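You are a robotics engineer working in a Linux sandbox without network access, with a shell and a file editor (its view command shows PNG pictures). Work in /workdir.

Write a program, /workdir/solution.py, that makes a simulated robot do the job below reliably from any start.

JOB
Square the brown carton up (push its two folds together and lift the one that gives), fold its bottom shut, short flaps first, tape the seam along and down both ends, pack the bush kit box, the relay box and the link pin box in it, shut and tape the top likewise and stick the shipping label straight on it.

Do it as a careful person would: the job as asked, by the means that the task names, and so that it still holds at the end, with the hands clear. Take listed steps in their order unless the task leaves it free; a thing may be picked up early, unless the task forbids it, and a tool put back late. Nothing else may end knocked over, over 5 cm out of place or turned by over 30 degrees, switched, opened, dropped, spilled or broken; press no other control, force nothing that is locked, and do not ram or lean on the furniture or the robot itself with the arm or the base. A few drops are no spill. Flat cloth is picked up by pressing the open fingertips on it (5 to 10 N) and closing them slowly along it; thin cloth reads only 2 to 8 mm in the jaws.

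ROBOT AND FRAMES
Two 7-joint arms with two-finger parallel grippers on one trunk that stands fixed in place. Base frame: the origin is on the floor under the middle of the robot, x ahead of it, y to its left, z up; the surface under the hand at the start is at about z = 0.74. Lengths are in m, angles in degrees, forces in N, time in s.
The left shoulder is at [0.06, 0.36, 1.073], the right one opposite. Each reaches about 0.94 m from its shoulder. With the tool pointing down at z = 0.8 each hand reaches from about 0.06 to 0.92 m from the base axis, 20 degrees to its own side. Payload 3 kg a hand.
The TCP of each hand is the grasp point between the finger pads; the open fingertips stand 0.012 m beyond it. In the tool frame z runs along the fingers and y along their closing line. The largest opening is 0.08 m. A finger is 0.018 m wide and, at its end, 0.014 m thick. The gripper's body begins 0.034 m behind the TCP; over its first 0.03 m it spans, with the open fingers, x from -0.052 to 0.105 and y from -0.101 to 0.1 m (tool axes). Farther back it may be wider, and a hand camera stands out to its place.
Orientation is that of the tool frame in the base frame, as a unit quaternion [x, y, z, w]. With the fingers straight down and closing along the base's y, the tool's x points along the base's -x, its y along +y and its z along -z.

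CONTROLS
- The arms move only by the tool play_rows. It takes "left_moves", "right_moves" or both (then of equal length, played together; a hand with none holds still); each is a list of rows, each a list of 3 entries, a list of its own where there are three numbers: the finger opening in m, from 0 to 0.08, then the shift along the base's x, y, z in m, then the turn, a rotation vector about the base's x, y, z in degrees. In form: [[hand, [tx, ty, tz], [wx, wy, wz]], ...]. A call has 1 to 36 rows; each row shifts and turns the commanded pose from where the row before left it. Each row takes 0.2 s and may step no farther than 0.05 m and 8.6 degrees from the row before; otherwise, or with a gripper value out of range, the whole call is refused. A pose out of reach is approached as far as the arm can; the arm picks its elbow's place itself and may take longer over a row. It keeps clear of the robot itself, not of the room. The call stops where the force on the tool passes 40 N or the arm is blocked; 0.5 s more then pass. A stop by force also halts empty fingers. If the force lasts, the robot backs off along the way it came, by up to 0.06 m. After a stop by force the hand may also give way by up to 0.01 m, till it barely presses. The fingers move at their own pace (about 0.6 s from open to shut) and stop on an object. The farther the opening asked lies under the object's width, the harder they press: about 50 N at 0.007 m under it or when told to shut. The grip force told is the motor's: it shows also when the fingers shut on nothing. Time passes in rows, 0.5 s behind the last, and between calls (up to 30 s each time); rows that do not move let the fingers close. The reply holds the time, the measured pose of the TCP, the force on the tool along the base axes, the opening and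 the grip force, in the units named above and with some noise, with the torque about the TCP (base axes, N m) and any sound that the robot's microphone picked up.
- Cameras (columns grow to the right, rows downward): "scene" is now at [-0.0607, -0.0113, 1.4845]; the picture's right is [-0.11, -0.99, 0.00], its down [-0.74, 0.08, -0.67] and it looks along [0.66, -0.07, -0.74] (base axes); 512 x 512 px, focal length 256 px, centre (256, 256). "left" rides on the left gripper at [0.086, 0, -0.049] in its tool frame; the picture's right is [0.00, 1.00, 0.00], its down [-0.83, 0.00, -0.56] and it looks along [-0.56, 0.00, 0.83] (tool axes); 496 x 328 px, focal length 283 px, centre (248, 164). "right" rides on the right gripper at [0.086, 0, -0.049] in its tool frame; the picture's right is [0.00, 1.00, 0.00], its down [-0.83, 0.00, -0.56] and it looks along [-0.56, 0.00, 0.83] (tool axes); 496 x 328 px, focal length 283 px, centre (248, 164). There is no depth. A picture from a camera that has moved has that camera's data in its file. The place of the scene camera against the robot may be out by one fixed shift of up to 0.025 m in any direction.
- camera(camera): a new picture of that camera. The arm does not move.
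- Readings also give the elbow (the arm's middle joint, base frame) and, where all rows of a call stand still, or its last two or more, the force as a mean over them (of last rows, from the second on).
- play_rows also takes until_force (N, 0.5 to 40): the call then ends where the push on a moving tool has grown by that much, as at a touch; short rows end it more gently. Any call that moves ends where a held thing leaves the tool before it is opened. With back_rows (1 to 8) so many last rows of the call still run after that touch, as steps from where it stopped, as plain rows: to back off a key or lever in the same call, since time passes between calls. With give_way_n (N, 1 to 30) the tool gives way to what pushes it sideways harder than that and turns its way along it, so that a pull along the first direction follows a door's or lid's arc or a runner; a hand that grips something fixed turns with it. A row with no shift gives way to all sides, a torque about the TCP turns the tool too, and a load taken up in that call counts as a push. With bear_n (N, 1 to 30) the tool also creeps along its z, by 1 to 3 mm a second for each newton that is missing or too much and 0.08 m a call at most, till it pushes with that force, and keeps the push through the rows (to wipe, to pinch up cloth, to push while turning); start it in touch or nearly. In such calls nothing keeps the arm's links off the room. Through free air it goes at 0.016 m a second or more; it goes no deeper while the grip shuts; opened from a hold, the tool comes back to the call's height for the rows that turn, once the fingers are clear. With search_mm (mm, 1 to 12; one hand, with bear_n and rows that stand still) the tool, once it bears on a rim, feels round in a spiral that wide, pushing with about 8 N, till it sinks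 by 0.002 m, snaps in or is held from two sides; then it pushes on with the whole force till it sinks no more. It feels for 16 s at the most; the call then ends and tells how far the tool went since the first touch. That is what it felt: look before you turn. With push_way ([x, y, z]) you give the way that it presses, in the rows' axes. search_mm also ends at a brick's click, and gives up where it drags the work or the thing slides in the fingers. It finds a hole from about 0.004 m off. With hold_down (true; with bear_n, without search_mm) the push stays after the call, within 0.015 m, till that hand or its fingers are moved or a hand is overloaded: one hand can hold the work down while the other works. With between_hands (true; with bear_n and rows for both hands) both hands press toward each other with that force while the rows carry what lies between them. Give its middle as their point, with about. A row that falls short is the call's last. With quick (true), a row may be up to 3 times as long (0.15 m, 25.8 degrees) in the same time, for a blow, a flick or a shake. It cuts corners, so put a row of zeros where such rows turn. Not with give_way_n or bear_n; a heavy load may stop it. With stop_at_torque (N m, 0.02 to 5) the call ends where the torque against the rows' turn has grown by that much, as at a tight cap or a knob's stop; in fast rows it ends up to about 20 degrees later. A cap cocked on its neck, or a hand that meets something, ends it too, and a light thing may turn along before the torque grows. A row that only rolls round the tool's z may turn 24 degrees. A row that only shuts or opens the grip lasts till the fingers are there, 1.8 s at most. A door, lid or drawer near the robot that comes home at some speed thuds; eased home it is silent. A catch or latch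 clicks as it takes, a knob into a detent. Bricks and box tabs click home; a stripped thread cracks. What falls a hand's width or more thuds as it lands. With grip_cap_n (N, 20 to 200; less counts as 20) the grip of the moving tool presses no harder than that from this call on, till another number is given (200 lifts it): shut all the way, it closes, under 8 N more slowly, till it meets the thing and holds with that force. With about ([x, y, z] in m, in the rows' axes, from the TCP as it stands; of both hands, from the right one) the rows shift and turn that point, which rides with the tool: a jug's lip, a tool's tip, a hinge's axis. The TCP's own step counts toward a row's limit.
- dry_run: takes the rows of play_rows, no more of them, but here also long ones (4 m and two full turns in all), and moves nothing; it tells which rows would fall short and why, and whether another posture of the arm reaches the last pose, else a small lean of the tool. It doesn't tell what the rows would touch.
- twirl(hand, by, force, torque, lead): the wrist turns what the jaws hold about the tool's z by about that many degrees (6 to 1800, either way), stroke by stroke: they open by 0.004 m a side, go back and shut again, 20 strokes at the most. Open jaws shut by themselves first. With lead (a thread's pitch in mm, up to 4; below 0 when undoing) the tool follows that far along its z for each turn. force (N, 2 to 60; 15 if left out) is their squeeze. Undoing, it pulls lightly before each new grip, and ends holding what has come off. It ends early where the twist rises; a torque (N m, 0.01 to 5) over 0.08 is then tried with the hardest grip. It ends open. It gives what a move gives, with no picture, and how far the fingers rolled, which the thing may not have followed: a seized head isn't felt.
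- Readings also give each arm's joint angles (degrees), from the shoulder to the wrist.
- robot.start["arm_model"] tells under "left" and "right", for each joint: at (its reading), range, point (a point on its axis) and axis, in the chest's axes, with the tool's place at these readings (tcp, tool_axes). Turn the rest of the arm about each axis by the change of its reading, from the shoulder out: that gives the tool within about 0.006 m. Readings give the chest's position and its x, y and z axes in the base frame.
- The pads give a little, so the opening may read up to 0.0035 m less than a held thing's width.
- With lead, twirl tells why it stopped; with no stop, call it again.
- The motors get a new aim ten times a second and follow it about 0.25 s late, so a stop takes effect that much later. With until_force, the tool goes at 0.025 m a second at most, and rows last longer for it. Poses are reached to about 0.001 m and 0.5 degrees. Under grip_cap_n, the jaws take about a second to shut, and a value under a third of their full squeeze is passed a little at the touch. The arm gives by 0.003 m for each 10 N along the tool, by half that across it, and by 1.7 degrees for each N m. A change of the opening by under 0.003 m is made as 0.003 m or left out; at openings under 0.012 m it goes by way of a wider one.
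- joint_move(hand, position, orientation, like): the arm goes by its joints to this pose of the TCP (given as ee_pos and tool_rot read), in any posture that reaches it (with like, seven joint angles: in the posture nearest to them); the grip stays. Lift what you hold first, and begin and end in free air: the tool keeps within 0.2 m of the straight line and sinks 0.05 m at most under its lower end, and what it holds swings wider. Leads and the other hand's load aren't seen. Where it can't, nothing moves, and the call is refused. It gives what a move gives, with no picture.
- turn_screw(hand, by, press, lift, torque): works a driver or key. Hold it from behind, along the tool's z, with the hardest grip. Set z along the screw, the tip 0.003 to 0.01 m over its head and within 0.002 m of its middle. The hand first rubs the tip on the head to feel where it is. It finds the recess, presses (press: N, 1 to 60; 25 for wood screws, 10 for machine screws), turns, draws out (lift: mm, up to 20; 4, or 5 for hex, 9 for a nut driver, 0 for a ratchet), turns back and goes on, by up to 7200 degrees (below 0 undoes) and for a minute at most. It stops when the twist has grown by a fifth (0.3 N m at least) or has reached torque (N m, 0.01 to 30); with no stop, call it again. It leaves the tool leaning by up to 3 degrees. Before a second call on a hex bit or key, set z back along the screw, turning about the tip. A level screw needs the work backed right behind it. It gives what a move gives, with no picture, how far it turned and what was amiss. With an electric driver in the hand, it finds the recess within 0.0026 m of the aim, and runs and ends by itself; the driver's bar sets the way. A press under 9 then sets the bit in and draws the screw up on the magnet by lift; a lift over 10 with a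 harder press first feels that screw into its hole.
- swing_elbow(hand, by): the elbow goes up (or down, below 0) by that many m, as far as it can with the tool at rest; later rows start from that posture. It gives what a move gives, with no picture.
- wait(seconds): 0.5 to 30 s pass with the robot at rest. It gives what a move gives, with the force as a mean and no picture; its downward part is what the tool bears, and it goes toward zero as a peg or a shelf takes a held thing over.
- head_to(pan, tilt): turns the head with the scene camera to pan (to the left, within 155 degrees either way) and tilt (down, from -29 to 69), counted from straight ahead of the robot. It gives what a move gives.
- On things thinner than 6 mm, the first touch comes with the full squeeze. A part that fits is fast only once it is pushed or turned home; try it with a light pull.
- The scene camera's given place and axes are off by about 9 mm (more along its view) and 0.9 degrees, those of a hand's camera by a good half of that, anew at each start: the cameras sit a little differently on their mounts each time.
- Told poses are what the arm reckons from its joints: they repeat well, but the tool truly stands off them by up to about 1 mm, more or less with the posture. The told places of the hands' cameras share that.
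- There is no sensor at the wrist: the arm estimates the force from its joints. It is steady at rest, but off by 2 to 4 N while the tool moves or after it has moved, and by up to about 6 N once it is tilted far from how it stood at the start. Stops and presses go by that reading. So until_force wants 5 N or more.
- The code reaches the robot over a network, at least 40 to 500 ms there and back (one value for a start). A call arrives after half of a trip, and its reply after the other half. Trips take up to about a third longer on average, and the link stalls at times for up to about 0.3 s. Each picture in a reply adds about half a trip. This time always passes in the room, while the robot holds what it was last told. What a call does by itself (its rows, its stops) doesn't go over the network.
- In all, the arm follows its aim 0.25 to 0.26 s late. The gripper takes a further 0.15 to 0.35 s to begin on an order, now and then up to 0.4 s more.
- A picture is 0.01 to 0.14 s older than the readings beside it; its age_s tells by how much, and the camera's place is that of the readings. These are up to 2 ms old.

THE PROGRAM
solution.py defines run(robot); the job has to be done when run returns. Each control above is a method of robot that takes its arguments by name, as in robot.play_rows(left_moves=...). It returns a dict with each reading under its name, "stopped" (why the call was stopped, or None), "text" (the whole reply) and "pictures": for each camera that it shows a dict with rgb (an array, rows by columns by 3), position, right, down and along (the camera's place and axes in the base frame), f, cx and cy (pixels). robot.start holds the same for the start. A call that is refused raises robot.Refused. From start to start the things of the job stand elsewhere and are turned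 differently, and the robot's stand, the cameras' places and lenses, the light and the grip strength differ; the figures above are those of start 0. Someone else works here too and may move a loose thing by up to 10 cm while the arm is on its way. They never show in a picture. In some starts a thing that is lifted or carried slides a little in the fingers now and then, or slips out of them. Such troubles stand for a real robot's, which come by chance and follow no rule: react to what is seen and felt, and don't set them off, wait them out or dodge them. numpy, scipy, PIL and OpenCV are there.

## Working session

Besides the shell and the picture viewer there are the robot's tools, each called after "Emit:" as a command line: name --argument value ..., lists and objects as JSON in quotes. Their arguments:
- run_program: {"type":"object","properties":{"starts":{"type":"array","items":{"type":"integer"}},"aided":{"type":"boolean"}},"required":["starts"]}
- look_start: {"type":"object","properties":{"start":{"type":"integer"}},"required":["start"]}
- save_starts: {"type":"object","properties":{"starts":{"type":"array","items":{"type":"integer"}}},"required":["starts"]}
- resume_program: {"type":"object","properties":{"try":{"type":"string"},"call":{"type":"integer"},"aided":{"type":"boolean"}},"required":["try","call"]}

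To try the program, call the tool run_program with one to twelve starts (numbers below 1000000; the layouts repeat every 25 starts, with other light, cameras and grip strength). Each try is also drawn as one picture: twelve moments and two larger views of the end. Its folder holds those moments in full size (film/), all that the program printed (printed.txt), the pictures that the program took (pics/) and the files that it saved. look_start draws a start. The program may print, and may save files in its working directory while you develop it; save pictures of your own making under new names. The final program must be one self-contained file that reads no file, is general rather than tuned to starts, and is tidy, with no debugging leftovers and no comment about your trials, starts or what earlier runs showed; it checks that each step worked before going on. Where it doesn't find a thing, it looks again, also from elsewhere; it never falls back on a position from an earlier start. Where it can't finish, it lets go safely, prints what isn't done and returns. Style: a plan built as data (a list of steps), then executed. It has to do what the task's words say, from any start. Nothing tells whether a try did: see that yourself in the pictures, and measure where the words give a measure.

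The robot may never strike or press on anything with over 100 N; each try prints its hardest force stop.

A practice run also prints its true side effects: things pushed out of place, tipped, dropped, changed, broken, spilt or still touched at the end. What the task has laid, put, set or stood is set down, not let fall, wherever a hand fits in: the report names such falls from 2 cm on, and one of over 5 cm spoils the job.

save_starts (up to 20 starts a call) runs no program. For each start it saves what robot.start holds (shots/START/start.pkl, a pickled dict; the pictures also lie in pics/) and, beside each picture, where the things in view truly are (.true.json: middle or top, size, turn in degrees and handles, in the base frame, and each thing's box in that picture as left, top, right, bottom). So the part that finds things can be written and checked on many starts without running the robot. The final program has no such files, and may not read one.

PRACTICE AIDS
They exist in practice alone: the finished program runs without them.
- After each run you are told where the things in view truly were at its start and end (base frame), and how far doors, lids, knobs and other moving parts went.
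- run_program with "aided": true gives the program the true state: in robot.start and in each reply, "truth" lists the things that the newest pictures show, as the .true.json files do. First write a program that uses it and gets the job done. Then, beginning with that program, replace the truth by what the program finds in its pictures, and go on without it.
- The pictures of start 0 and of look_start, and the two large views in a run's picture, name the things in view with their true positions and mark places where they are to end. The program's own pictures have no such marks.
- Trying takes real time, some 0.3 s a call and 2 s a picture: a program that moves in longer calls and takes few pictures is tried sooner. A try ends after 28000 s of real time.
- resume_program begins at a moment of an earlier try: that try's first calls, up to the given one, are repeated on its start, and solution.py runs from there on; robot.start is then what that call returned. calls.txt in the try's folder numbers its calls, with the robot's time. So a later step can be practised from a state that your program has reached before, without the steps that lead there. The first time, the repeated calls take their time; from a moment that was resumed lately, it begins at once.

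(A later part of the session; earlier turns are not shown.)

```bash
cd /workdir && tools/S 105 16; grep -h "held label" runs/105*/log.txt
```

```text
== 105_start11 site [0.66,0.03] table [0.525,0.655,-0.65] [0.98,0.093,-0.176]
  [6] TROUBLE #140 harness moved the carton @ far_fold:2234
  [16] held link pin box [-1.8,1.0,-5.2] [0.0,-3.3] q0.86
  [19] TROUBLE #417 harness moved the carton @ far_fold:2234
  [27] DONE
  [27] end #602 t1363 real 1257
  tape .08 .15 .20 .17 .09 .16 .19 .16 | down 1 0 5 0 -1 -3 33 0 | ['label #600 [-4,-1,0] -1 0 [0.845, 0.845]'] | fits 52
== 105_start14 site [0.65,0.04] table [0.525,0.7,-0.6] [0.975,0.065,0.0]
  [1] #75 STOP row 5 (left hand): the held thing left the tool; the commanded pose is now the  [-1,0,1] [1,0,2]
  [1] TROUBLE #75 row 5 (left hand): the held thing left the tool;  @ clear_boxes:1568,set_aside:1554
  [6] TROUBLE #166 harness moved the carton @ far_fold:2234
  [10] #287 heard thud
  [10] #287 STOP row 15 (left hand): the held thing left the tool; the commanded pose is now the [-1,2,3] [2,2,0]
  [10] TROUBLE #287 row 15 (left hand): the held thing left the tool;  @ return_gun:1814,put_back:1400
  [10] #304 STOP row 10 (left hand): the force on the tool passed its limit at 58 N (the reading [-1,-1,1] [1,0,1]
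  [10] TROUBLE #304 row 10 (left hand): the force on the tool passed its limit at 58 N (the readings are from after the stop);  @ return_gun:1819,take_gun:17
  [10] #321 STOP row 10 (left hand): the force on the tool passed its limit at 58 N (the reading [0,-2,4] [1,1,1]
  [10] TROUBLE #321 row 10 (left hand): the force on the tool passed its limit at 58 N (the readings are from after the stop);  @ return_gun:1819,take_gun:17
  [16] held link pin box [-1.7,-1.0,-8.2] [0.0,-5.5] q0.86
  [19] TROUBLE #502 harness moved the carton @ far_fold:2234
  [27] DONE
  [27] end #689 t1527 real 1410
  tape .07 .15 .18 .15 .07 .15 .19 .16 | down 0 -0 1 -0 -4 3 33 -0 | ['label #687 [-3,1,0] 0 0 [0.845, 0.845]'] | fits 55
== 105_start16 site [0.66,0.03] table [0.525,0.645,-0.65] [0.991,-0.002,6.41]
  [4] #97 STOP row 9 (right hand): the force on the tool passed its limit at 40 N (the reading [0,0,-2] [-1,-6,-2]
  [6] TROUBLE #148 harness moved the carton @ far_fold:2234
  [9] press l 6:-0.6/22.0 12:4.5/22.0 15:5.4/22.0 16:5.1/22.3 19:5.8/22.3 20:5.6/22.3 21:6.7/22.6 r [-1,-4,24] G44
  [16] held link pin box [0.5,1.9,7.8] [0.0,6.9] q0.83
  [19] TROUBLE #432 harness moved the carton @ far_fold:2234
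  [22] press l 6:-0.1/22.0 12:5.6/22.0 14:5.7/22.0 15:5.8/22.0 16:4.6/22.3 19:4.9/22.3 21:7.5/22.6 r [-2,-3,25] G44
  [22] #551 heard rip, snap, rip
  [27] DONE
  [27] end #621 t1278 real 1226
  tape .08 .16 .18 .15 .07 .16 .18 .16 | down 0 0 0 0 -3 -3 33 0 | ['label #619 [-2,-2,0] -0 0 [0.844, 0.845]'] | fits 52
== 105_start22 site [0.64,0.03] table [0.53,0.605,-0.7] [0.929,0.078,-1.964]
  [1] #55 heard thud
  [1] #55 STOP row 14 (left hand): the held thing left the tool; the commanded pose is now the [0,-2,1] [0,0,0]
  [1] TROUBLE #55 row 14 (left hand): the held thing left the tool;  @ clear_boxes:1568,set_aside:1554
  [6] TROUBLE #154 harness moved the carton @ far_fold:2234
  [9] press l 6:-0.9/22.0 12:1.6/22.0 18:4.4/22.0 21:5.0/22.0 23:4.7/22.0 25:5.2/22.4 27:6.1/22.4 r [-1,-1,23] G45
  [10] #277 heard thud
  [10] #277 STOP row 10 (left hand): the held thing left the tool; the commanded pose is now the [0,0,2] [0,0,1]
  [10] TROUBLE #277 row 10 (left hand): the held thing left the tool;  @ return_gun:1814,put_back:1401
  [14] TROUBLE #346 the relay box is not in the fingers @ pack:1919,pick_up:1363
  [16] held link pin box [0.6,-0.2,4.9] [0.0,7.3] q0.82
  [19] TROUBLE #490 harness moved the carton @ far_fold:2234
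  [22] press l 6:-1.9/22.0 12:3.2/22.0 16:5.1/22.0 18:4.6/22.0 21:5.0/22.4 23:5.7/22.4 25:5.8/22.4 r [2,1,23] G45
  [22] #609 heard rip, snap, rip
  [27] DONE
  [27] end #679 t1644 real 1474
  tape .07 .16 .19 .16 .07 .16 .19 .16 | down 0 1 0 -1 -3 32 -0 | ['label #677 [-4,-2,0] 0 0 [0.845, 0.845]'] | fits 54
   held held label [-0.5,-0.4,1.1] [0.5,-1.4] q0.86
   held held label [-1.1,2.2,0.5] [-0.4,-0.9] q0.85
   held held label [-0.8,-0.4,1.0] [0.3,-1.3] q0.86
   held held label [-0.6,3.7,0.0] [-0.5,-0.5] q0.84
```

```bash
cd /workdir && ls && wc -l main/*.py && ls runs | tail -5 && ls runs/105_start14 | head -30
```

```text
main
main_bak12
main_bak14
main_v7
pics
runs
shots
solution.py
src
start0
tools
view
x
   367 main/a_base.py
   442 main/b_vision.py
   272 main/c_scene.py
   235 main/d_poses.py
   134 main/dev.py
   768 main/e_job.py
  2218 total
104_start16
105_start11
105_start14
105_start16
105_start22
calls.txt
film
film.png
log.txt
pics
printed.txt
shots.pkl
solution.py
state0.pkl
state1.pkl
state10.pkl
state10r.pkl
state10rr.pkl
state10rrr.pkl
state11.pkl
state12.pkl
state13.pkl
state14.pkl
state15.pkl
state16.pkl
state17.pkl
state18.pkl
state18r.pkl
state19.pkl
state19r.pkl
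state1r.pkl
state2.pkl
state20.pkl
state21.pkl
state22.pkl
```

```bash
cd /workdir && grep -nE "TROUBLE|STOP|REFUSED|FAR|thud|GAVE|DONE|held label|Error" runs/105_start14/log.txt | cut -c1-260; sed -n '/#28[0-9]/,/#335/p' runs/105_start14/log.txt | cut -c1-220 | head -120
```

```text
18:   #75 STOP stopped in row 5 (left hand): the held thing left the tool; the commanded pose is now the  [-1,0,1] [1,0,2]
19:   TROUBLE #75 stopped in row 5 (left hand): the held thing left the tool; the commanded pose is now the measured one @ clear_boxes:1568,set_aside:1554
34:   TROUBLE #166 harness moved the carton @ far_fold:2234
72:   #287 heard thud
73:   #287 STOP stopped in row 15 (left hand): the held thing left the tool; the commanded pose is now the [-1,2,3] [2,2,0]
74:   TROUBLE #287 stopped in row 15 (left hand): the held thing left the tool; the commanded pose is now the measured one @ return_gun:1814,put_back:1400
80:   #304 STOP stopped in row 10 (left hand): the force on the tool passed its limit at 58 N (the reading [-1,-1,1] [1,0,1]
81:   TROUBLE #304 stopped in row 10 (left hand): the force on the tool passed its limit at 58 N (the readings are from after the stop); the commanded pose is now the measured one @ return_gun:1819,take_gun:1749
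87:   #321 STOP stopped in row 10 (left hand): the force on the tool passed its limit at 58 N (the reading [0,-2,4] [1,1,1]
88:   TROUBLE #321 stopped in row 10 (left hand): the force on the tool passed its limit at 58 N (the readings are from after the stop); the commanded pose is now the measured one @ return_gun:1819,take_gun:1749
125:   TROUBLE #502 harness moved the carton @ far_fold:2234
175:   held held label [-1.1,2.2,0.5] [-0.4,-0.9] q0.85
182:DONE
   #281 heard snap
[10] put the tape gun back #286 t652 real 544
   #287 heard thud
   #287 STOP stopped in row 15 (left hand): the held thing left the tool; the commanded pose is now the [-1,2,3] [2,2,0]
   TROUBLE #287 stopped in row 15 (left hand): the held thing left the tool; the commanded pose is now the measured one @ return_gun:1814,put_back:1400
Could not put the tape gun back: stopped in row 15 (left hand): the held thing left the tool; the commanded pose is now the measured one
   fit carton [0.6464,0.0502] 24.6 z0.917 [1,86,86,87] q0.78 | true [0.646,0.05,0.911] -156 b:90,90,90,90 t:0,1,0,0 w91
[10] put the tape gun back #295 t671 real 557
   fit tape gun [0.74,0.268] 43.5 q0.95 err 0.5 0.1 0.5
   fit tape gun [0.74,0.268] 43.5 q0.95 err 0.3 -0.3 0.5
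   #304 STOP stopped in row 10 (left hand): the force on the tool passed its limit at 58 N (the reading [-1,-1,1] [1,0,1]
   TROUBLE #304 stopped in row 10 (left hand): the force on the tool passed its limit at 58 N (the readings are from after the stop); the commanded pose is now the measured one @ return_gun:1819,take_gun:1749
Could not put the tape gun back: stopped in row 10 (left hand): the force on the tool passed its limit at 58 N (the readings are from after the stop); the commanded pose is now the measured one
   fit carton [0.6748,0.0413] 26.4 z0.917 [1,91,88,86] q0.66 | true [0.674,0.041,0.911] -154 b:90,90,90,90 t:-5,1,0,0 w91
[10] put the tape gun back #314 t699 real 575
   fit tape gun [0.74,0.268] 43.5 q0.94 err 0.3 -0.2 0.5
   fit tape gun [0.74,0.268] 43.5 q0.95 err 0.3 -0.0 0.5
   #321 STOP stopped in row 10 (left hand): the force on the tool passed its limit at 58 N (the reading [0,-2,4] [1,1,1]
   TROUBLE #321 stopped in row 10 (left hand): the force on the tool passed its limit at 58 N (the readings are from after the stop); the commanded pose is now the measured one @ return_gun:1819,take_gun:1749
Could not put the tape gun back: stopped in row 10 (left hand): the force on the tool passed its limit at 58 N (the readings are from after the stop); the commanded pose is now the measured one
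   fit carton [0.7032,0.0386] 28.5 z0.917 [0,90,88,86] q0.65 | true [0.703,0.037,0.911] -152 b:90,90,90,90 t:-7,1,0,0 w91
[10] put the tape gun back #331 t727 real 592
   fit tape gun [0.74,0.268] 43.5 q0.95 err 0.4 -0.0 0.5
   fit tape gun [0.74,0.268] 43.5 q0.95 err 0.4 0.0 0.5
   held tape gun [0.0,0.5,-0.6] [-0.0,-0.1] q1.00
   down -0 mm [0,1,-2]
   fit tape gun [0.802,0.458] -7.6 q0.99 err -0.2 -0.2 0.4
[11] make sure of the bottom tape #349 t759 real 620
   fit carton [0.7123,0.0245] 23.3 z0.917 [1,91,89,87] q0.65 | true [0.712,0.024,0.911] -157 b:90,90,90,90 t:-7,1,0,0 w91
   tape 0.073
   tape 0.159
   tape 0.186
   tape 0.152
[12] turn the carton over #365 t784 real 635
   fit carton [0.6297,0.1184] 1.3 z0.844 [1,-4,4,3] q0.89 | true [0.631,0.119,0.748] 1 b:90,90,89,89 t:-7,1,1,0 w91
[13] spread the top flaps #384 t830 real 679
   fit carton [0.6296,0.1159] 1.9 z0.844 [2,-46,-48,3] q0.76 | true [0.63,0.115,0.748] 1 b:90,90,89,89 t:-46,-46,1,0 w91
[14] pack the relay box #394 t850 real 693
   fit relay box [0.66,0.586] -90.0 q1.00 err -0.2 0.5 0.0
   held relay box [-0.1,-0.8,-4.1] [0.0,-2.0] q0.62
   down -4 mm [0,1,4]
[15] pack the bush kit box #412 t890 real 726
   fit bush kit box [0.661,-0.509] -89.7 q1.00 err 0.3 -0.5 0.3
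   held bush kit box [-0.7,-1.2,-4.8] [0.0,-0.2] q0.98
   down 3 mm [1,0,2]
[16] pack the link pin box #430 t930 real 761
   fit link pin box [0.76,0.63] -89.8 q1.00 err -0.7 0.3 0.2
   held link pin box [-1.7,-1.0,-8.2] [0.0,-5.5] q0.86
   down 33 mm [1,1,0]
[17] raise the top flaps #449 t970 real 794
   fit carton [0.6298,0.1146] 181.7 z0.844 [1,-8,-9,3] q0.84 | true [0.631,0.115,0.748] 2 b:90,90,89,89 t:-11,-10,1,0 w91
[18] turn the carton's ends to the hands #461 t996 real 812
   fit carton [0.6504,0.0396] 90.2 z0.844 [3,-8,-11,3] q0.79 | true [0.65,0.039,0.748] -90 b:90,90,89,89 t:-11,-10,1,0 w90
[19] fold the short top flaps #476 t1022 real 836
   fit carton [0.6571,0.0409] 90.9 z0.844 [3,35,-10,79] q0.74 | true [0.656,0.041,0.748] -89 b:90,90,89,89 t:-12,35,86,84 w90
   TROUBLE #502 harness moved the carton @ far_fold:2234
Could not fold the short top flaps: harness moved the carton
   fit carton [0.6141,0.0365] 92.7 z0.844 [-1,51,-33,79] q0.12 | true [0.656,0.041,0.748] -89 b:90,90,89,89 t:3,35,86,84 w90
   fit carton [0.7664,0.0419] 93.0 z0.844 [2,38,5,89] q0.70 | true [0.656,0.041,0.748] -89 b:90,90,89,89 t:3,35,86,84 w90
   fit carton [0.7664,0.0419] 93.1 z0.844 [2,38,5,88] q0.70 | true [0.656,0.041,0.748] -89 b:90,90,89,89 t:3,35,86,84 w90
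   fit carton [0.7653,0.0185] 93.9 z0.844 [-15,22,1,6] q0.58 | true [0.656,0.041,0.748] -89 b:90,90,89,89 t:3,35,86,84 w90
   fit carton [0.7663,0.0427] 93.1 z0.844 [1,38,5,31] q0.68 | true [0.656,0.041,0.748] -89 b:90,90,89,89 t:3,35,86,84 w90
   fit carton [0.7667,0.0418] 92.9 z0.844 [3,0,-56,21] q0.45 | true [0.656,0.041,0.748] -89 b:90,90,89,89 t:3,35,86,84 w90
   fit carton [0.8035,0.0111] 0.0 z0.844 [-3,-65,-49,1] q0.37 | true [0.656,0.041,0.748] -89 b:90,90,89,89 t:3,35,86,84 w90
   fit carton [0.7664,0.0419] 93.0 z0.844 [2,36,5,51] q0.69 | true [0.656,0.041,0.748] -89 b:90,90,89,89 t:3,35,86,84 w90
   fit carton [0.7664,0.042] 93.0 z0.844 [2,36,5,51] q0.69 | true [0.656,0.041,0.748] -89 b:90,90,89,89 t:3,35,86,84 w90
   fit carton [0.8031,0.0092] 1.4 z0.844 [-2,16,17,68] q0.42 | true [0.656,0.041,0.748] -89 b:90,90,89,89 t:3,35,86,84 w90
   fit carton [0.7664,0.042] 93.1 z0.844 [1,38,5,95] q0.70 | true [0.656,0.041,0.748] -89 b:90,90,89,89 t:3,35,86,84 w90
   fit carton [0.7664,0.0419] 93.0 z0.844 [2,36,5,95] q0.71 | true [0.656,0.041,0.748] -89 b:90,90,89,89 t:3,35,86,84 w90
   fit carton [0.7667,0.0418] 93.0 z0.844 [2,0,5,95] q0.60 | true [0.656,0.041,0.748] -89 b:90,90,89,89 t:3,35,86,84 w90
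   fit carton [0.8033,0.0093] 2.0 z0.844 [-1,16,36,41] q0.42 | true [0.656,0.041,0.748] -89 b:90,90,89,89 t:3,35,86,84 w90
   fit carton [0.7664,0.0428] 93.0 z0.844 [1,38,5,40] q0.68 | true [0.656,0.041,0.748] -89 b:90,90,89,89 t:3,35,86,84 w90
   fit carton [0.7664,0.0416] 93.1 z0.844 [2,39,100,100] q0.53 | true [0.656,0.041,0.748] -89 b:90,90,89,89 t:3,35,86,84 w90
   fit carton [0.7662,0.0412] 93.1 z0.844 [2,112,104,100] q0.46 | true [0.656,0.041,0.748] -89 b:90,90,89,89 t:3,35,86,84 w90
[18] turn the carton's ends to the hands #512 t1113 real 926
   fit carton [0.6513,0.0385] 90.3 z0.844 [3,34,2,81] q0.75 | true [0.65,0.039,0.748] -90 b:90,90,89,89 t:0,34,86,84 w90
[19] fold the short top flaps #527 t1143 real 948
   fit carton [0.6544,0.0395] 89.1 z0.844 [3,38,2,80] q0.75 | true [0.65,0.039,0.748] -90 b:90,90,89,89 t:0,38,86,84 w90
[20] turn the carton for taping #545 t1200 real 1000
   fit carton [0.6508,0.0394] 25.3 z0.844 [2,39,1,83] q0.73 | true [0.65,0.039,0.748] -90 b:90,90,89,89 t:0,37,86,84 w90
[21] fold the long top flaps #560 t1229 real 1022
   fit carton [0.6502,0.0407] 25.6 z0.844 [2,42,40,85] q0.79 | true [0.65,0.039,0.748] -90 b:90,90,89,89 t:38,40,86,86 w90
[22] tape the top #574 t1258 real 1046
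   fit tape gun [0.802,0.458] -7.6 q1.00 err -0.3 -0.0 0.4
   held tape gun [0.0,-0.1,-0.9] [-0.1,-0.1] q1.00
   press r 5:7.9/54.4 6:12.1/54.6 r [-6,-4,24] G55
   held tape gun [0.0,0.0,-1.5] [-0.0,0.1] q1.00
   press l 6:-0.9/22.0 12:2.8/22.0 17:4.8/22.0 19:5.5/22.0 21:5.2/22.0 23:6.4/22.0 r [-3,-3,23] G55
   press l 3:-0.3/22.0 6:0.0/22.0 9:2.3/22.0 10:6.8/22.0 r [-2,-2,23] G55
   press r 3:7.0/60.0 4:9.4/60.0 r [-5,-3,25] G55
   press l 6:-0.8/22.0 12:3.5/22.0 16:7.2/22.0 r [-5,-3,26] G55
   #620 heard snap
[23] put the tape gun back #625 t1377 real 1224
   down -0 mm [-2,0,-2]
   fit tape gun [0.798,0.458] -7.5 q1.00 err -0.6 -0.2 0.5
[24] make sure of the top tape #632 t1392 real 1240
   fit carton [0.6505,0.0413] 25.7 z0.844 [2,89,88,87] q0.79 | true [0.65,0.039,0.748] -90 b:90,90,89,89 t:90,90,90,90 w90
   tape 0.074
   tape 0.159
   tape 0.193
   tape 0.161
[25] lay the label on the top #648 t1416 real 1254
   label #652 [-51,-367,-30] -7 0 [0.814, 0.816]
   fit label [0.747,-0.28] 19.2 q1.00 
   label #663 [7,2,85] -1 55 [0.884, 0.975]
   held held label [-1.1,2.2,0.5] [-0.4,-0.9] q0.85
[26] press the label down #672 t1478 real 1376
   label #676 [-3,1,0] 0 0 [0.844, 0.845]
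   fit label [0.631,0.073] 25.5 q1.00 
   label #687 [-3,1,0] 0 0 [0.845, 0.845]
   fit label [0.632,0.072] 25.5 q1.00 
[27] draw the hands clear #687 t1524 real 1409
DONE
end #689 t1527 real 1410
```

```bash
cd /workdir && cat main/a_base.py
```

```text
"""Squares up a flat carton, tapes its bottom, packs three boxes, tapes its top and labels it.

The job is the list PLAN near the end. Before it come the geometry, the arms, the vision and the
steps themselves. Lengths are in m, angles in degrees, forces in N, all in the base frame.
"""
from collections import Counter, namedtuple
from contextlib import suppress
from itertools import product

import cv2
import numpy as np
from scipy.spatial.distance import cdist
from scipy.spatial.transform import Rotation


class Trouble(Exception):
    """A move or a check did not come out as it should."""


def require(condition, complaint):
    if not condition:
        raise Trouble(complaint)


# ---------------------------------------------------------------------------------------------
# Geometry
# ---------------------------------------------------------------------------------------------

TABLE = 0.74
HANDS = ("left", "right")
SIDE = {"left": 1, "right": -1}
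AHEAD, LEFT, UP = np.eye(3)

# A goal for one hand; an entry that is None stays as it is.
Pose = namedtuple("Pose", "p R grip", defaults=(None, None, None))


def vec(*values):
    return np.array(values, float)


def sin(degrees):
    return np.sin(np.radians(degrees))


def cos(degrees):
    return np.cos(np.radians(degrees))


def unit(vector):
    return vector / np.linalg.norm(vector)


def way(degrees):
    """The level unit vector with this heading."""
    return vec(cos(degrees), sin(degrees), 0)


def wrap(angle, period=360.0, near=0.0):
    """The angle that equals this one, up to whole periods, and lies closest to `near`."""
    return near + (angle - near + period / 2) % period - period / 2


def turn(axis, degrees):
    return Rotation.from_rotvec(unit(axis) * degrees, degrees=True).as_matrix()


def axes(x, z):
    return np.column_stack([x, np.cross(z, x), z])


def tool(heading, tilt=0.0, camera=-1):
    """Fingers that point down, swung toward `heading` by `tilt` and closing across it.

    The hand camera is ahead of the fingers (1) or behind them (-1).
    """
    ahead = way(heading)
    return axes(camera * (ahead * cos(tilt) + UP * sin(tilt)), ahead * sin(tilt) - UP * cos(tilt))


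def raised(pose, by):
    return pose._replace(p=pose.p + UP * by)


def block(*values):
    """All combinations of the given coordinates, as rows."""
    return np.array(np.meshgrid(*values), float).reshape(len(values), -1).T


# ---------------------------------------------------------------------------------------------
# The hands' shape, and their distance from the things on the table
# ---------------------------------------------------------------------------------------------

FINGER_TIP = 0.012
FINGER_HALF_WIDTH = 0.009
FINGER_THICKNESS = 0.014
WIDE_OPEN = 0.08
CAMERA_AT = vec(0.086, 0, -0.049)
CAMERA_LEAN = 34.2

# An upright block that stands on the table: middle, heading, half sizes and height of its top.
Obstacle = namedtuple("Obstacle", "x y yaw half_x half_y top")


def fingertips_at(point, R, grip=None, normal=None):
    """The pose that puts the fingertips on a point; on a slanted surface their leading edge."""
    edge = 0.0 if normal is None else np.clip(6 * normal @ R[:, 0], -1, 1)
    return Pose(point - R[:, 2] * FINGER_TIP + R[:, 0] * FINGER_HALF_WIDTH * edge, R, grip)


def hand_points(pose):
    """Points spread over the fingers, the gripper's body, its camera and the wrist."""
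    inner = pose.grip / 2
    outer = inner + FINGER_THICKNESS
    parts = [
        block((-0.009, 0.009), (-outer, -inner, inner, outer), (FINGER_TIP, -0.012)),
        block((-0.012, 0.012), (-outer - 0.014, outer + 0.014), (-0.03,)),
        block((-0.028, 0, 0.028), np.linspace(-0.104, 0.104, 15), (-0.036, -0.112)),
        block(np.linspace(-0.028, 0.028, 5), (-0.104, 0.104), np.linspace(-0.036, -0.112, 6)),
        block((-0.055,), (-0.04, 0, 0.04), (-0.04, -0.075, -0.112)),
        block((0.05, 0.07, 0.09, 0.11), (-0.024, 0, 0.024), (-0.04, -0.085)),
        np.array([way(angle) * 0.05 - UP * back
                  for angle in range(0, 360, 30) for back in (0.12, 0.16, 0.2, 0.24)]),
    ]
    return pose.p + np.vstack(parts) @ pose.R.T


def gap(points, obstacles):
    """The least distance between the points and the obstacles, below 0 where one is inside."""
    least = 1.0
    for item in obstacles:
        offset = points - vec(item.x, item.y, item.top)
        beyond = np.column_stack([abs(offset @ way(item.yaw)) - item.half_x,
                                  abs(offset @ way(item.yaw + 90)) - item.half_y, offset[:, 2]])
        distance = np.linalg.norm(np.maximum(beyond, 0), axis=1) + np.minimum(beyond.max(1), 0)
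        least = min(least, distance.min())
    return least


def clearance(poses, obstacles):
    return gap(np.vstack([hand_points(pose) for pose in poses]), obstacles)


# ---------------------------------------------------------------------------------------------
# The arms
# ---------------------------------------------------------------------------------------------

REST_POSTURE = (10, 5, 4, 115, 0, 60, 15)

# The most that a hand sinks in one row, so that meeting something is never a hard blow.
DESCENT = 0.02


def other(hand):
    return HANDS[hand == "left"]


def rest_pose(hand):
    return Pose(vec(0.52, 0.45 * SIDE[hand], 1.12), tool(0))


class Chain:
    """The kinematics of one arm, for choosing postures and judging reach."""

    def __init__(self, start, hand):
        model, chest = start["arm_model"][hand], np.array(start["chest position"])
        self.at = np.radians(model["at"])
        self.low, self.high = np.radians(model["range"]).T
        self.points = np.array(model["point"]) + chest
        self.axes = np.array([unit(np.array(axis, float)) for axis in model["axis"]])
        self.crosses = [np.cross(np.eye(3), axis) for axis in self.axes]
        self.tcp = np.array(model["tcp"]) + chest
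        self.tool = Rotation.from_matrix(np.array(model["tool_axes"]).T).as_matrix()

    def forward(self, q):
        """The tool's pose at these joint angles (radians), and the Jacobian there."""
        R, shift, points, directions = np.eye(3), np.zeros(3), [], []
        for point, axis, cross, angle in zip(self.points, self.axes, self.crosses, q - self.at):
            points.append(R @ point + shift)
            directions.append(R @ axis)
            step = np.eye(3) + np.sin(angle) * cross + (1 - np.cos(angle)) * cross @ cross
            shift = shift + R @ (point - step @ point)
            R = R @ step
        p, directions = R @ self.tcp + shift, np.array(directions)
        jacobian = np.vstack([np.cross(directions, p - np.array(points)).T, 0.3 * directions.T])
        return Pose(p, R @ self.tool), jacobian

    def solve(self, goal, like):
        """Joint angles near `like` for the goal, and the degrees left to the nearest joint stop.

        The margin is negative where the goal is out of reach.
        """
        q = np.radians(like)
        for _ in range(40):
            pose, jacobian = self.forward(q)
            twist = Rotation.from_matrix(goal.R @ pose.R.T).as_rotvec()
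            error = np.r_[goal.p - pose.p, 0.3 * twist]
            if np.linalg.norm(error) < 5e-4:
                return np.degrees(q), np.degrees(np.minimum(q - self.low, self.high - q).min())
            change = jacobian.T @ np.linalg.solve(jacobian @ jacobian.T + 1e-4 * np.eye(6), error)
            q = np.clip(q + change * min(1, 0.3 / abs(change).max()), self.low, self.high)
        return np.degrees(q), -1.0


class Arms:
    """Moves both arms through goals given as absolute poses."""

    def __init__(self, robot):
        self.robot = robot
        self.reading = dict(robot.start)
        self.chain = {hand: Chain(robot.start, hand) for hand in HANDS}
        self.aim = {hand: self.measured(hand, WIDE_OPEN) for hand in HANDS}
        self.ceiling = TABLE + 0.3
        self.heard = ""

    def call(self, control, **arguments):
        reply = getattr(self.robot, control)(**arguments)
        self.reading.update(reply)
        self.heard += "".join(line for line in reply["text"].splitlines() if "heard" in line)
        return reply

    def measured(self, hand, grip=None):
        return Pose(np.array(self.reading[hand + "_ee_pos"], float),
                    Rotation.from_quat(self.reading[hand + "_tool_rot"]).as_matrix(), grip)

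    def force(self, hand):
        return np.array(self.reading[hand + "_wrist_force"], float)

    def opening(self, hand):
        return self.reading[hand + "_grip_width"]

    def take_up(self, hands):
        """After a stop, the commanded poses are the measured ones."""
        for hand in hands:
            self.aim[hand] = self.measured(hand, self.aim[hand].grip)

    def rows(self, paths, step, spin, least, ramp):
        """Rows that lead through the goals, with both hands reaching theirs at the same time."""
        rows = {hand: [] for hand in paths}
        for goals in zip(*paths.values()):
            legs, count = [], least
            for hand, goal in zip(paths, goals):
                start = self.aim[hand]
                goal = Pose(*(old if new is None else new for old, new in zip(start, goal)))
                shift = goal.p - start.p
                twist = Rotation.from_matrix(goal.R @ start.R.T).as_rotvec(degrees=True)
                count = max(count, np.linalg.norm(shift) / step, np.linalg.norm(twist) / spin,
                            -shift[2] / DESCENT)
                legs.append((hand, start.grip if ramp else goal.grip, goal.grip, shift, twist))
                self.aim[hand] = goal
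            count = int(np.ceil(count))
            for hand, first, last, shift, twist in legs:
                rows[hand] += [[float(grip), (shift / count).tolist(), (twist / count).tolist()]
                               for grip in np.linspace(first, last, count + 1)[1:]]
        return rows

    def move(self, paths, step=0.04, spin=8.0, least=1, ramp=False, **options):
        """Lead each hand through its list of poses. True where `until_force` felt a touch."""
        rows = self.rows(paths, step, spin, least, ramp)
        for first in range(0, len(rows[next(iter(rows))]), 36):
            batch = {hand + "_moves": moves[first:first + 36] for hand, moves in rows.items()}
            reply = self.call("play_rows", **batch, **options)
            stopped = reply["stopped"]
            if stopped:
                self.take_up(HANDS if "limit" in stopped else paths)
                touched = "as was asked" in stopped or "blocked" in stopped
                require(touched and "until_force" in options, stopped)
                return True
            for hand in paths:
                if any(key.startswith(hand) and "out of reach" in key for key in reply):
                    short = np.linalg.norm(self.aim[hand].p - self.measured(hand).p)
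                    self.take_up([hand] if short < 0.012 else paths)
                    require(short < 0.012, f"the {hand} arm does not reach")
        return False

    def go(self, hand, *poses, **options):
        return self.move({hand: poses}, **options)

    def both(self, poses_of, **options):
        """Move both hands at once, through the poses that `poses_of(hand)` lists."""
        return self.move({hand: poses_of(hand) for hand in HANDS}, **options)

    def grasp(self, hand, force):
        """Shut the fingers and give the width that they stopped at."""
        self.go(hand, Pose(grip=0.0), grip_cap_n=force)
        return self.opening(hand)

    def press(self, hand, direction, force, give):
        """Advance in short moves until the push has grown by `force`; `give` is in m per N."""
        free = self.force(hand)
        for _ in range(7):
            missing = force - (free - self.force(hand)) @ direction
            if missing < 1:
                return
            self.go(hand, Pose(self.aim[hand].p + direction * min(missing * give, 0.006)))

    def overhead(self, pose):
        """The pose, raised as far as needed for the whole hand to pass over everything."""
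        lowest = hand_points(pose._replace(grip=WIDE_OPEN))[:, 2].min()
        return raised(pose, max(0.0, self.ceiling - lowest))

    def rise(self, *hands):
        paths = {hand: [self.overhead(self.aim[hand])] for hand in hands}
        if any(path[0].p[2] > self.aim[hand].p[2] + 0.003 for hand, path in paths.items()):
            self.move(paths)

    def posture(self, hand, pose, like=None):
        """Joint angles for a pose and their margin; by default the rest posture, rolled to suit."""
        if like is None:
            outward = np.degrees(np.arctan2(SIDE[hand] * pose.p[1] - 0.36, pose.p[0] - 0.06))
            camera = np.degrees(np.arctan2(SIDE[hand] * pose.R[1, 0], pose.R[0, 0]))
            like = REST_POSTURE[:6] + (wrap(camera - outward - 165, near=-45),)
        return self.chain[hand].solve(pose, like)

    def can_reach(self, hand, pose, like=None):
        """Whether the arm gets to the pose, and to the place overhead of it."""
        return all(self.posture(hand, goal, like)[1] > 5 for goal in (pose, self.overhead(pose)))

    def swing(self, hand, pose, angles, splits=2):
        """Go by the joints; a way that is refused is tried in two halves."""
        try:
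            reply = self.call("joint_move", hand=hand, position=pose.p.tolist(),
                              orientation=Rotation.from_matrix(pose.R).as_quat().tolist(),
                              like=[float(angle) for angle in angles])
        except self.robot.Refused as refusal:
            require(splits > 0, f"the {hand} arm finds no way: {refusal}")
            between = (np.array(self.reading[hand + "_joint angles"]) + angles) / 2
            half = self.overhead(self.chain[hand].forward(np.radians(between))[0])
            self.swing(hand, half, self.chain[hand].solve(half, between)[0], splits - 1)
            self.swing(hand, pose, angles, splits - 1)
            return
        self.aim[hand] = pose._replace(grip=self.aim[hand].grip)
        if reply["stopped"]:
            self.take_up([hand])
            raise Trouble(reply["stopped"])

    def travel(self, hand, pose, like=None):
        """Rise, then go by the joints to a place overhead of the pose, in the posture given."""
        self.rise(hand)
        goal = self.overhead(pose)
        homeward = unit((self.chain[hand].points[0] - goal.p) * (1, 1, 0))
        goals = [goal._replace(p=goal.p + homeward * nearer) for nearer in (0, 0.02, 0.04)]
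        goal = next((goal for goal in goals if self.posture(hand, goal, like)[1] > 2), goal)
        self.swing(hand, goal, self.posture(hand, goal, like)[0])

    def reach(self, hand, pose, like=None):
        """Get to a pose: straight where it is close, else by way of a place overhead of it."""
        aim = self.aim[hand]
        turned = Rotation.from_matrix(pose.R @ aim.R.T).magnitude()
        if np.linalg.norm((pose.p - aim.p)[:2]) > 0.12 or turned > np.radians(45):
            self.travel(hand, pose, like)
        aim = self.aim[hand]
        if np.linalg.norm(pose.p - aim.p) > 1e-4 or pose.grip != aim.grip or turned > 1e-3:
            self.go(hand, pose)

    def rest(self, *hands):
        away = [hand for hand in hands
                if np.linalg.norm(self.aim[hand].p - rest_pose(hand).p) > 0.01]
        if away:
            self.rise(*away)
        for hand in away:
            self.travel(hand, rest_pose(hand))

    def make_way(self, hand, pose):
        """Rest a hand if it is close to a pose that the other hand is to take."""
        if cdist(hand_points(self.aim[hand]), hand_points(pose)).min() < 0.05:
            self.rest(hand)
```

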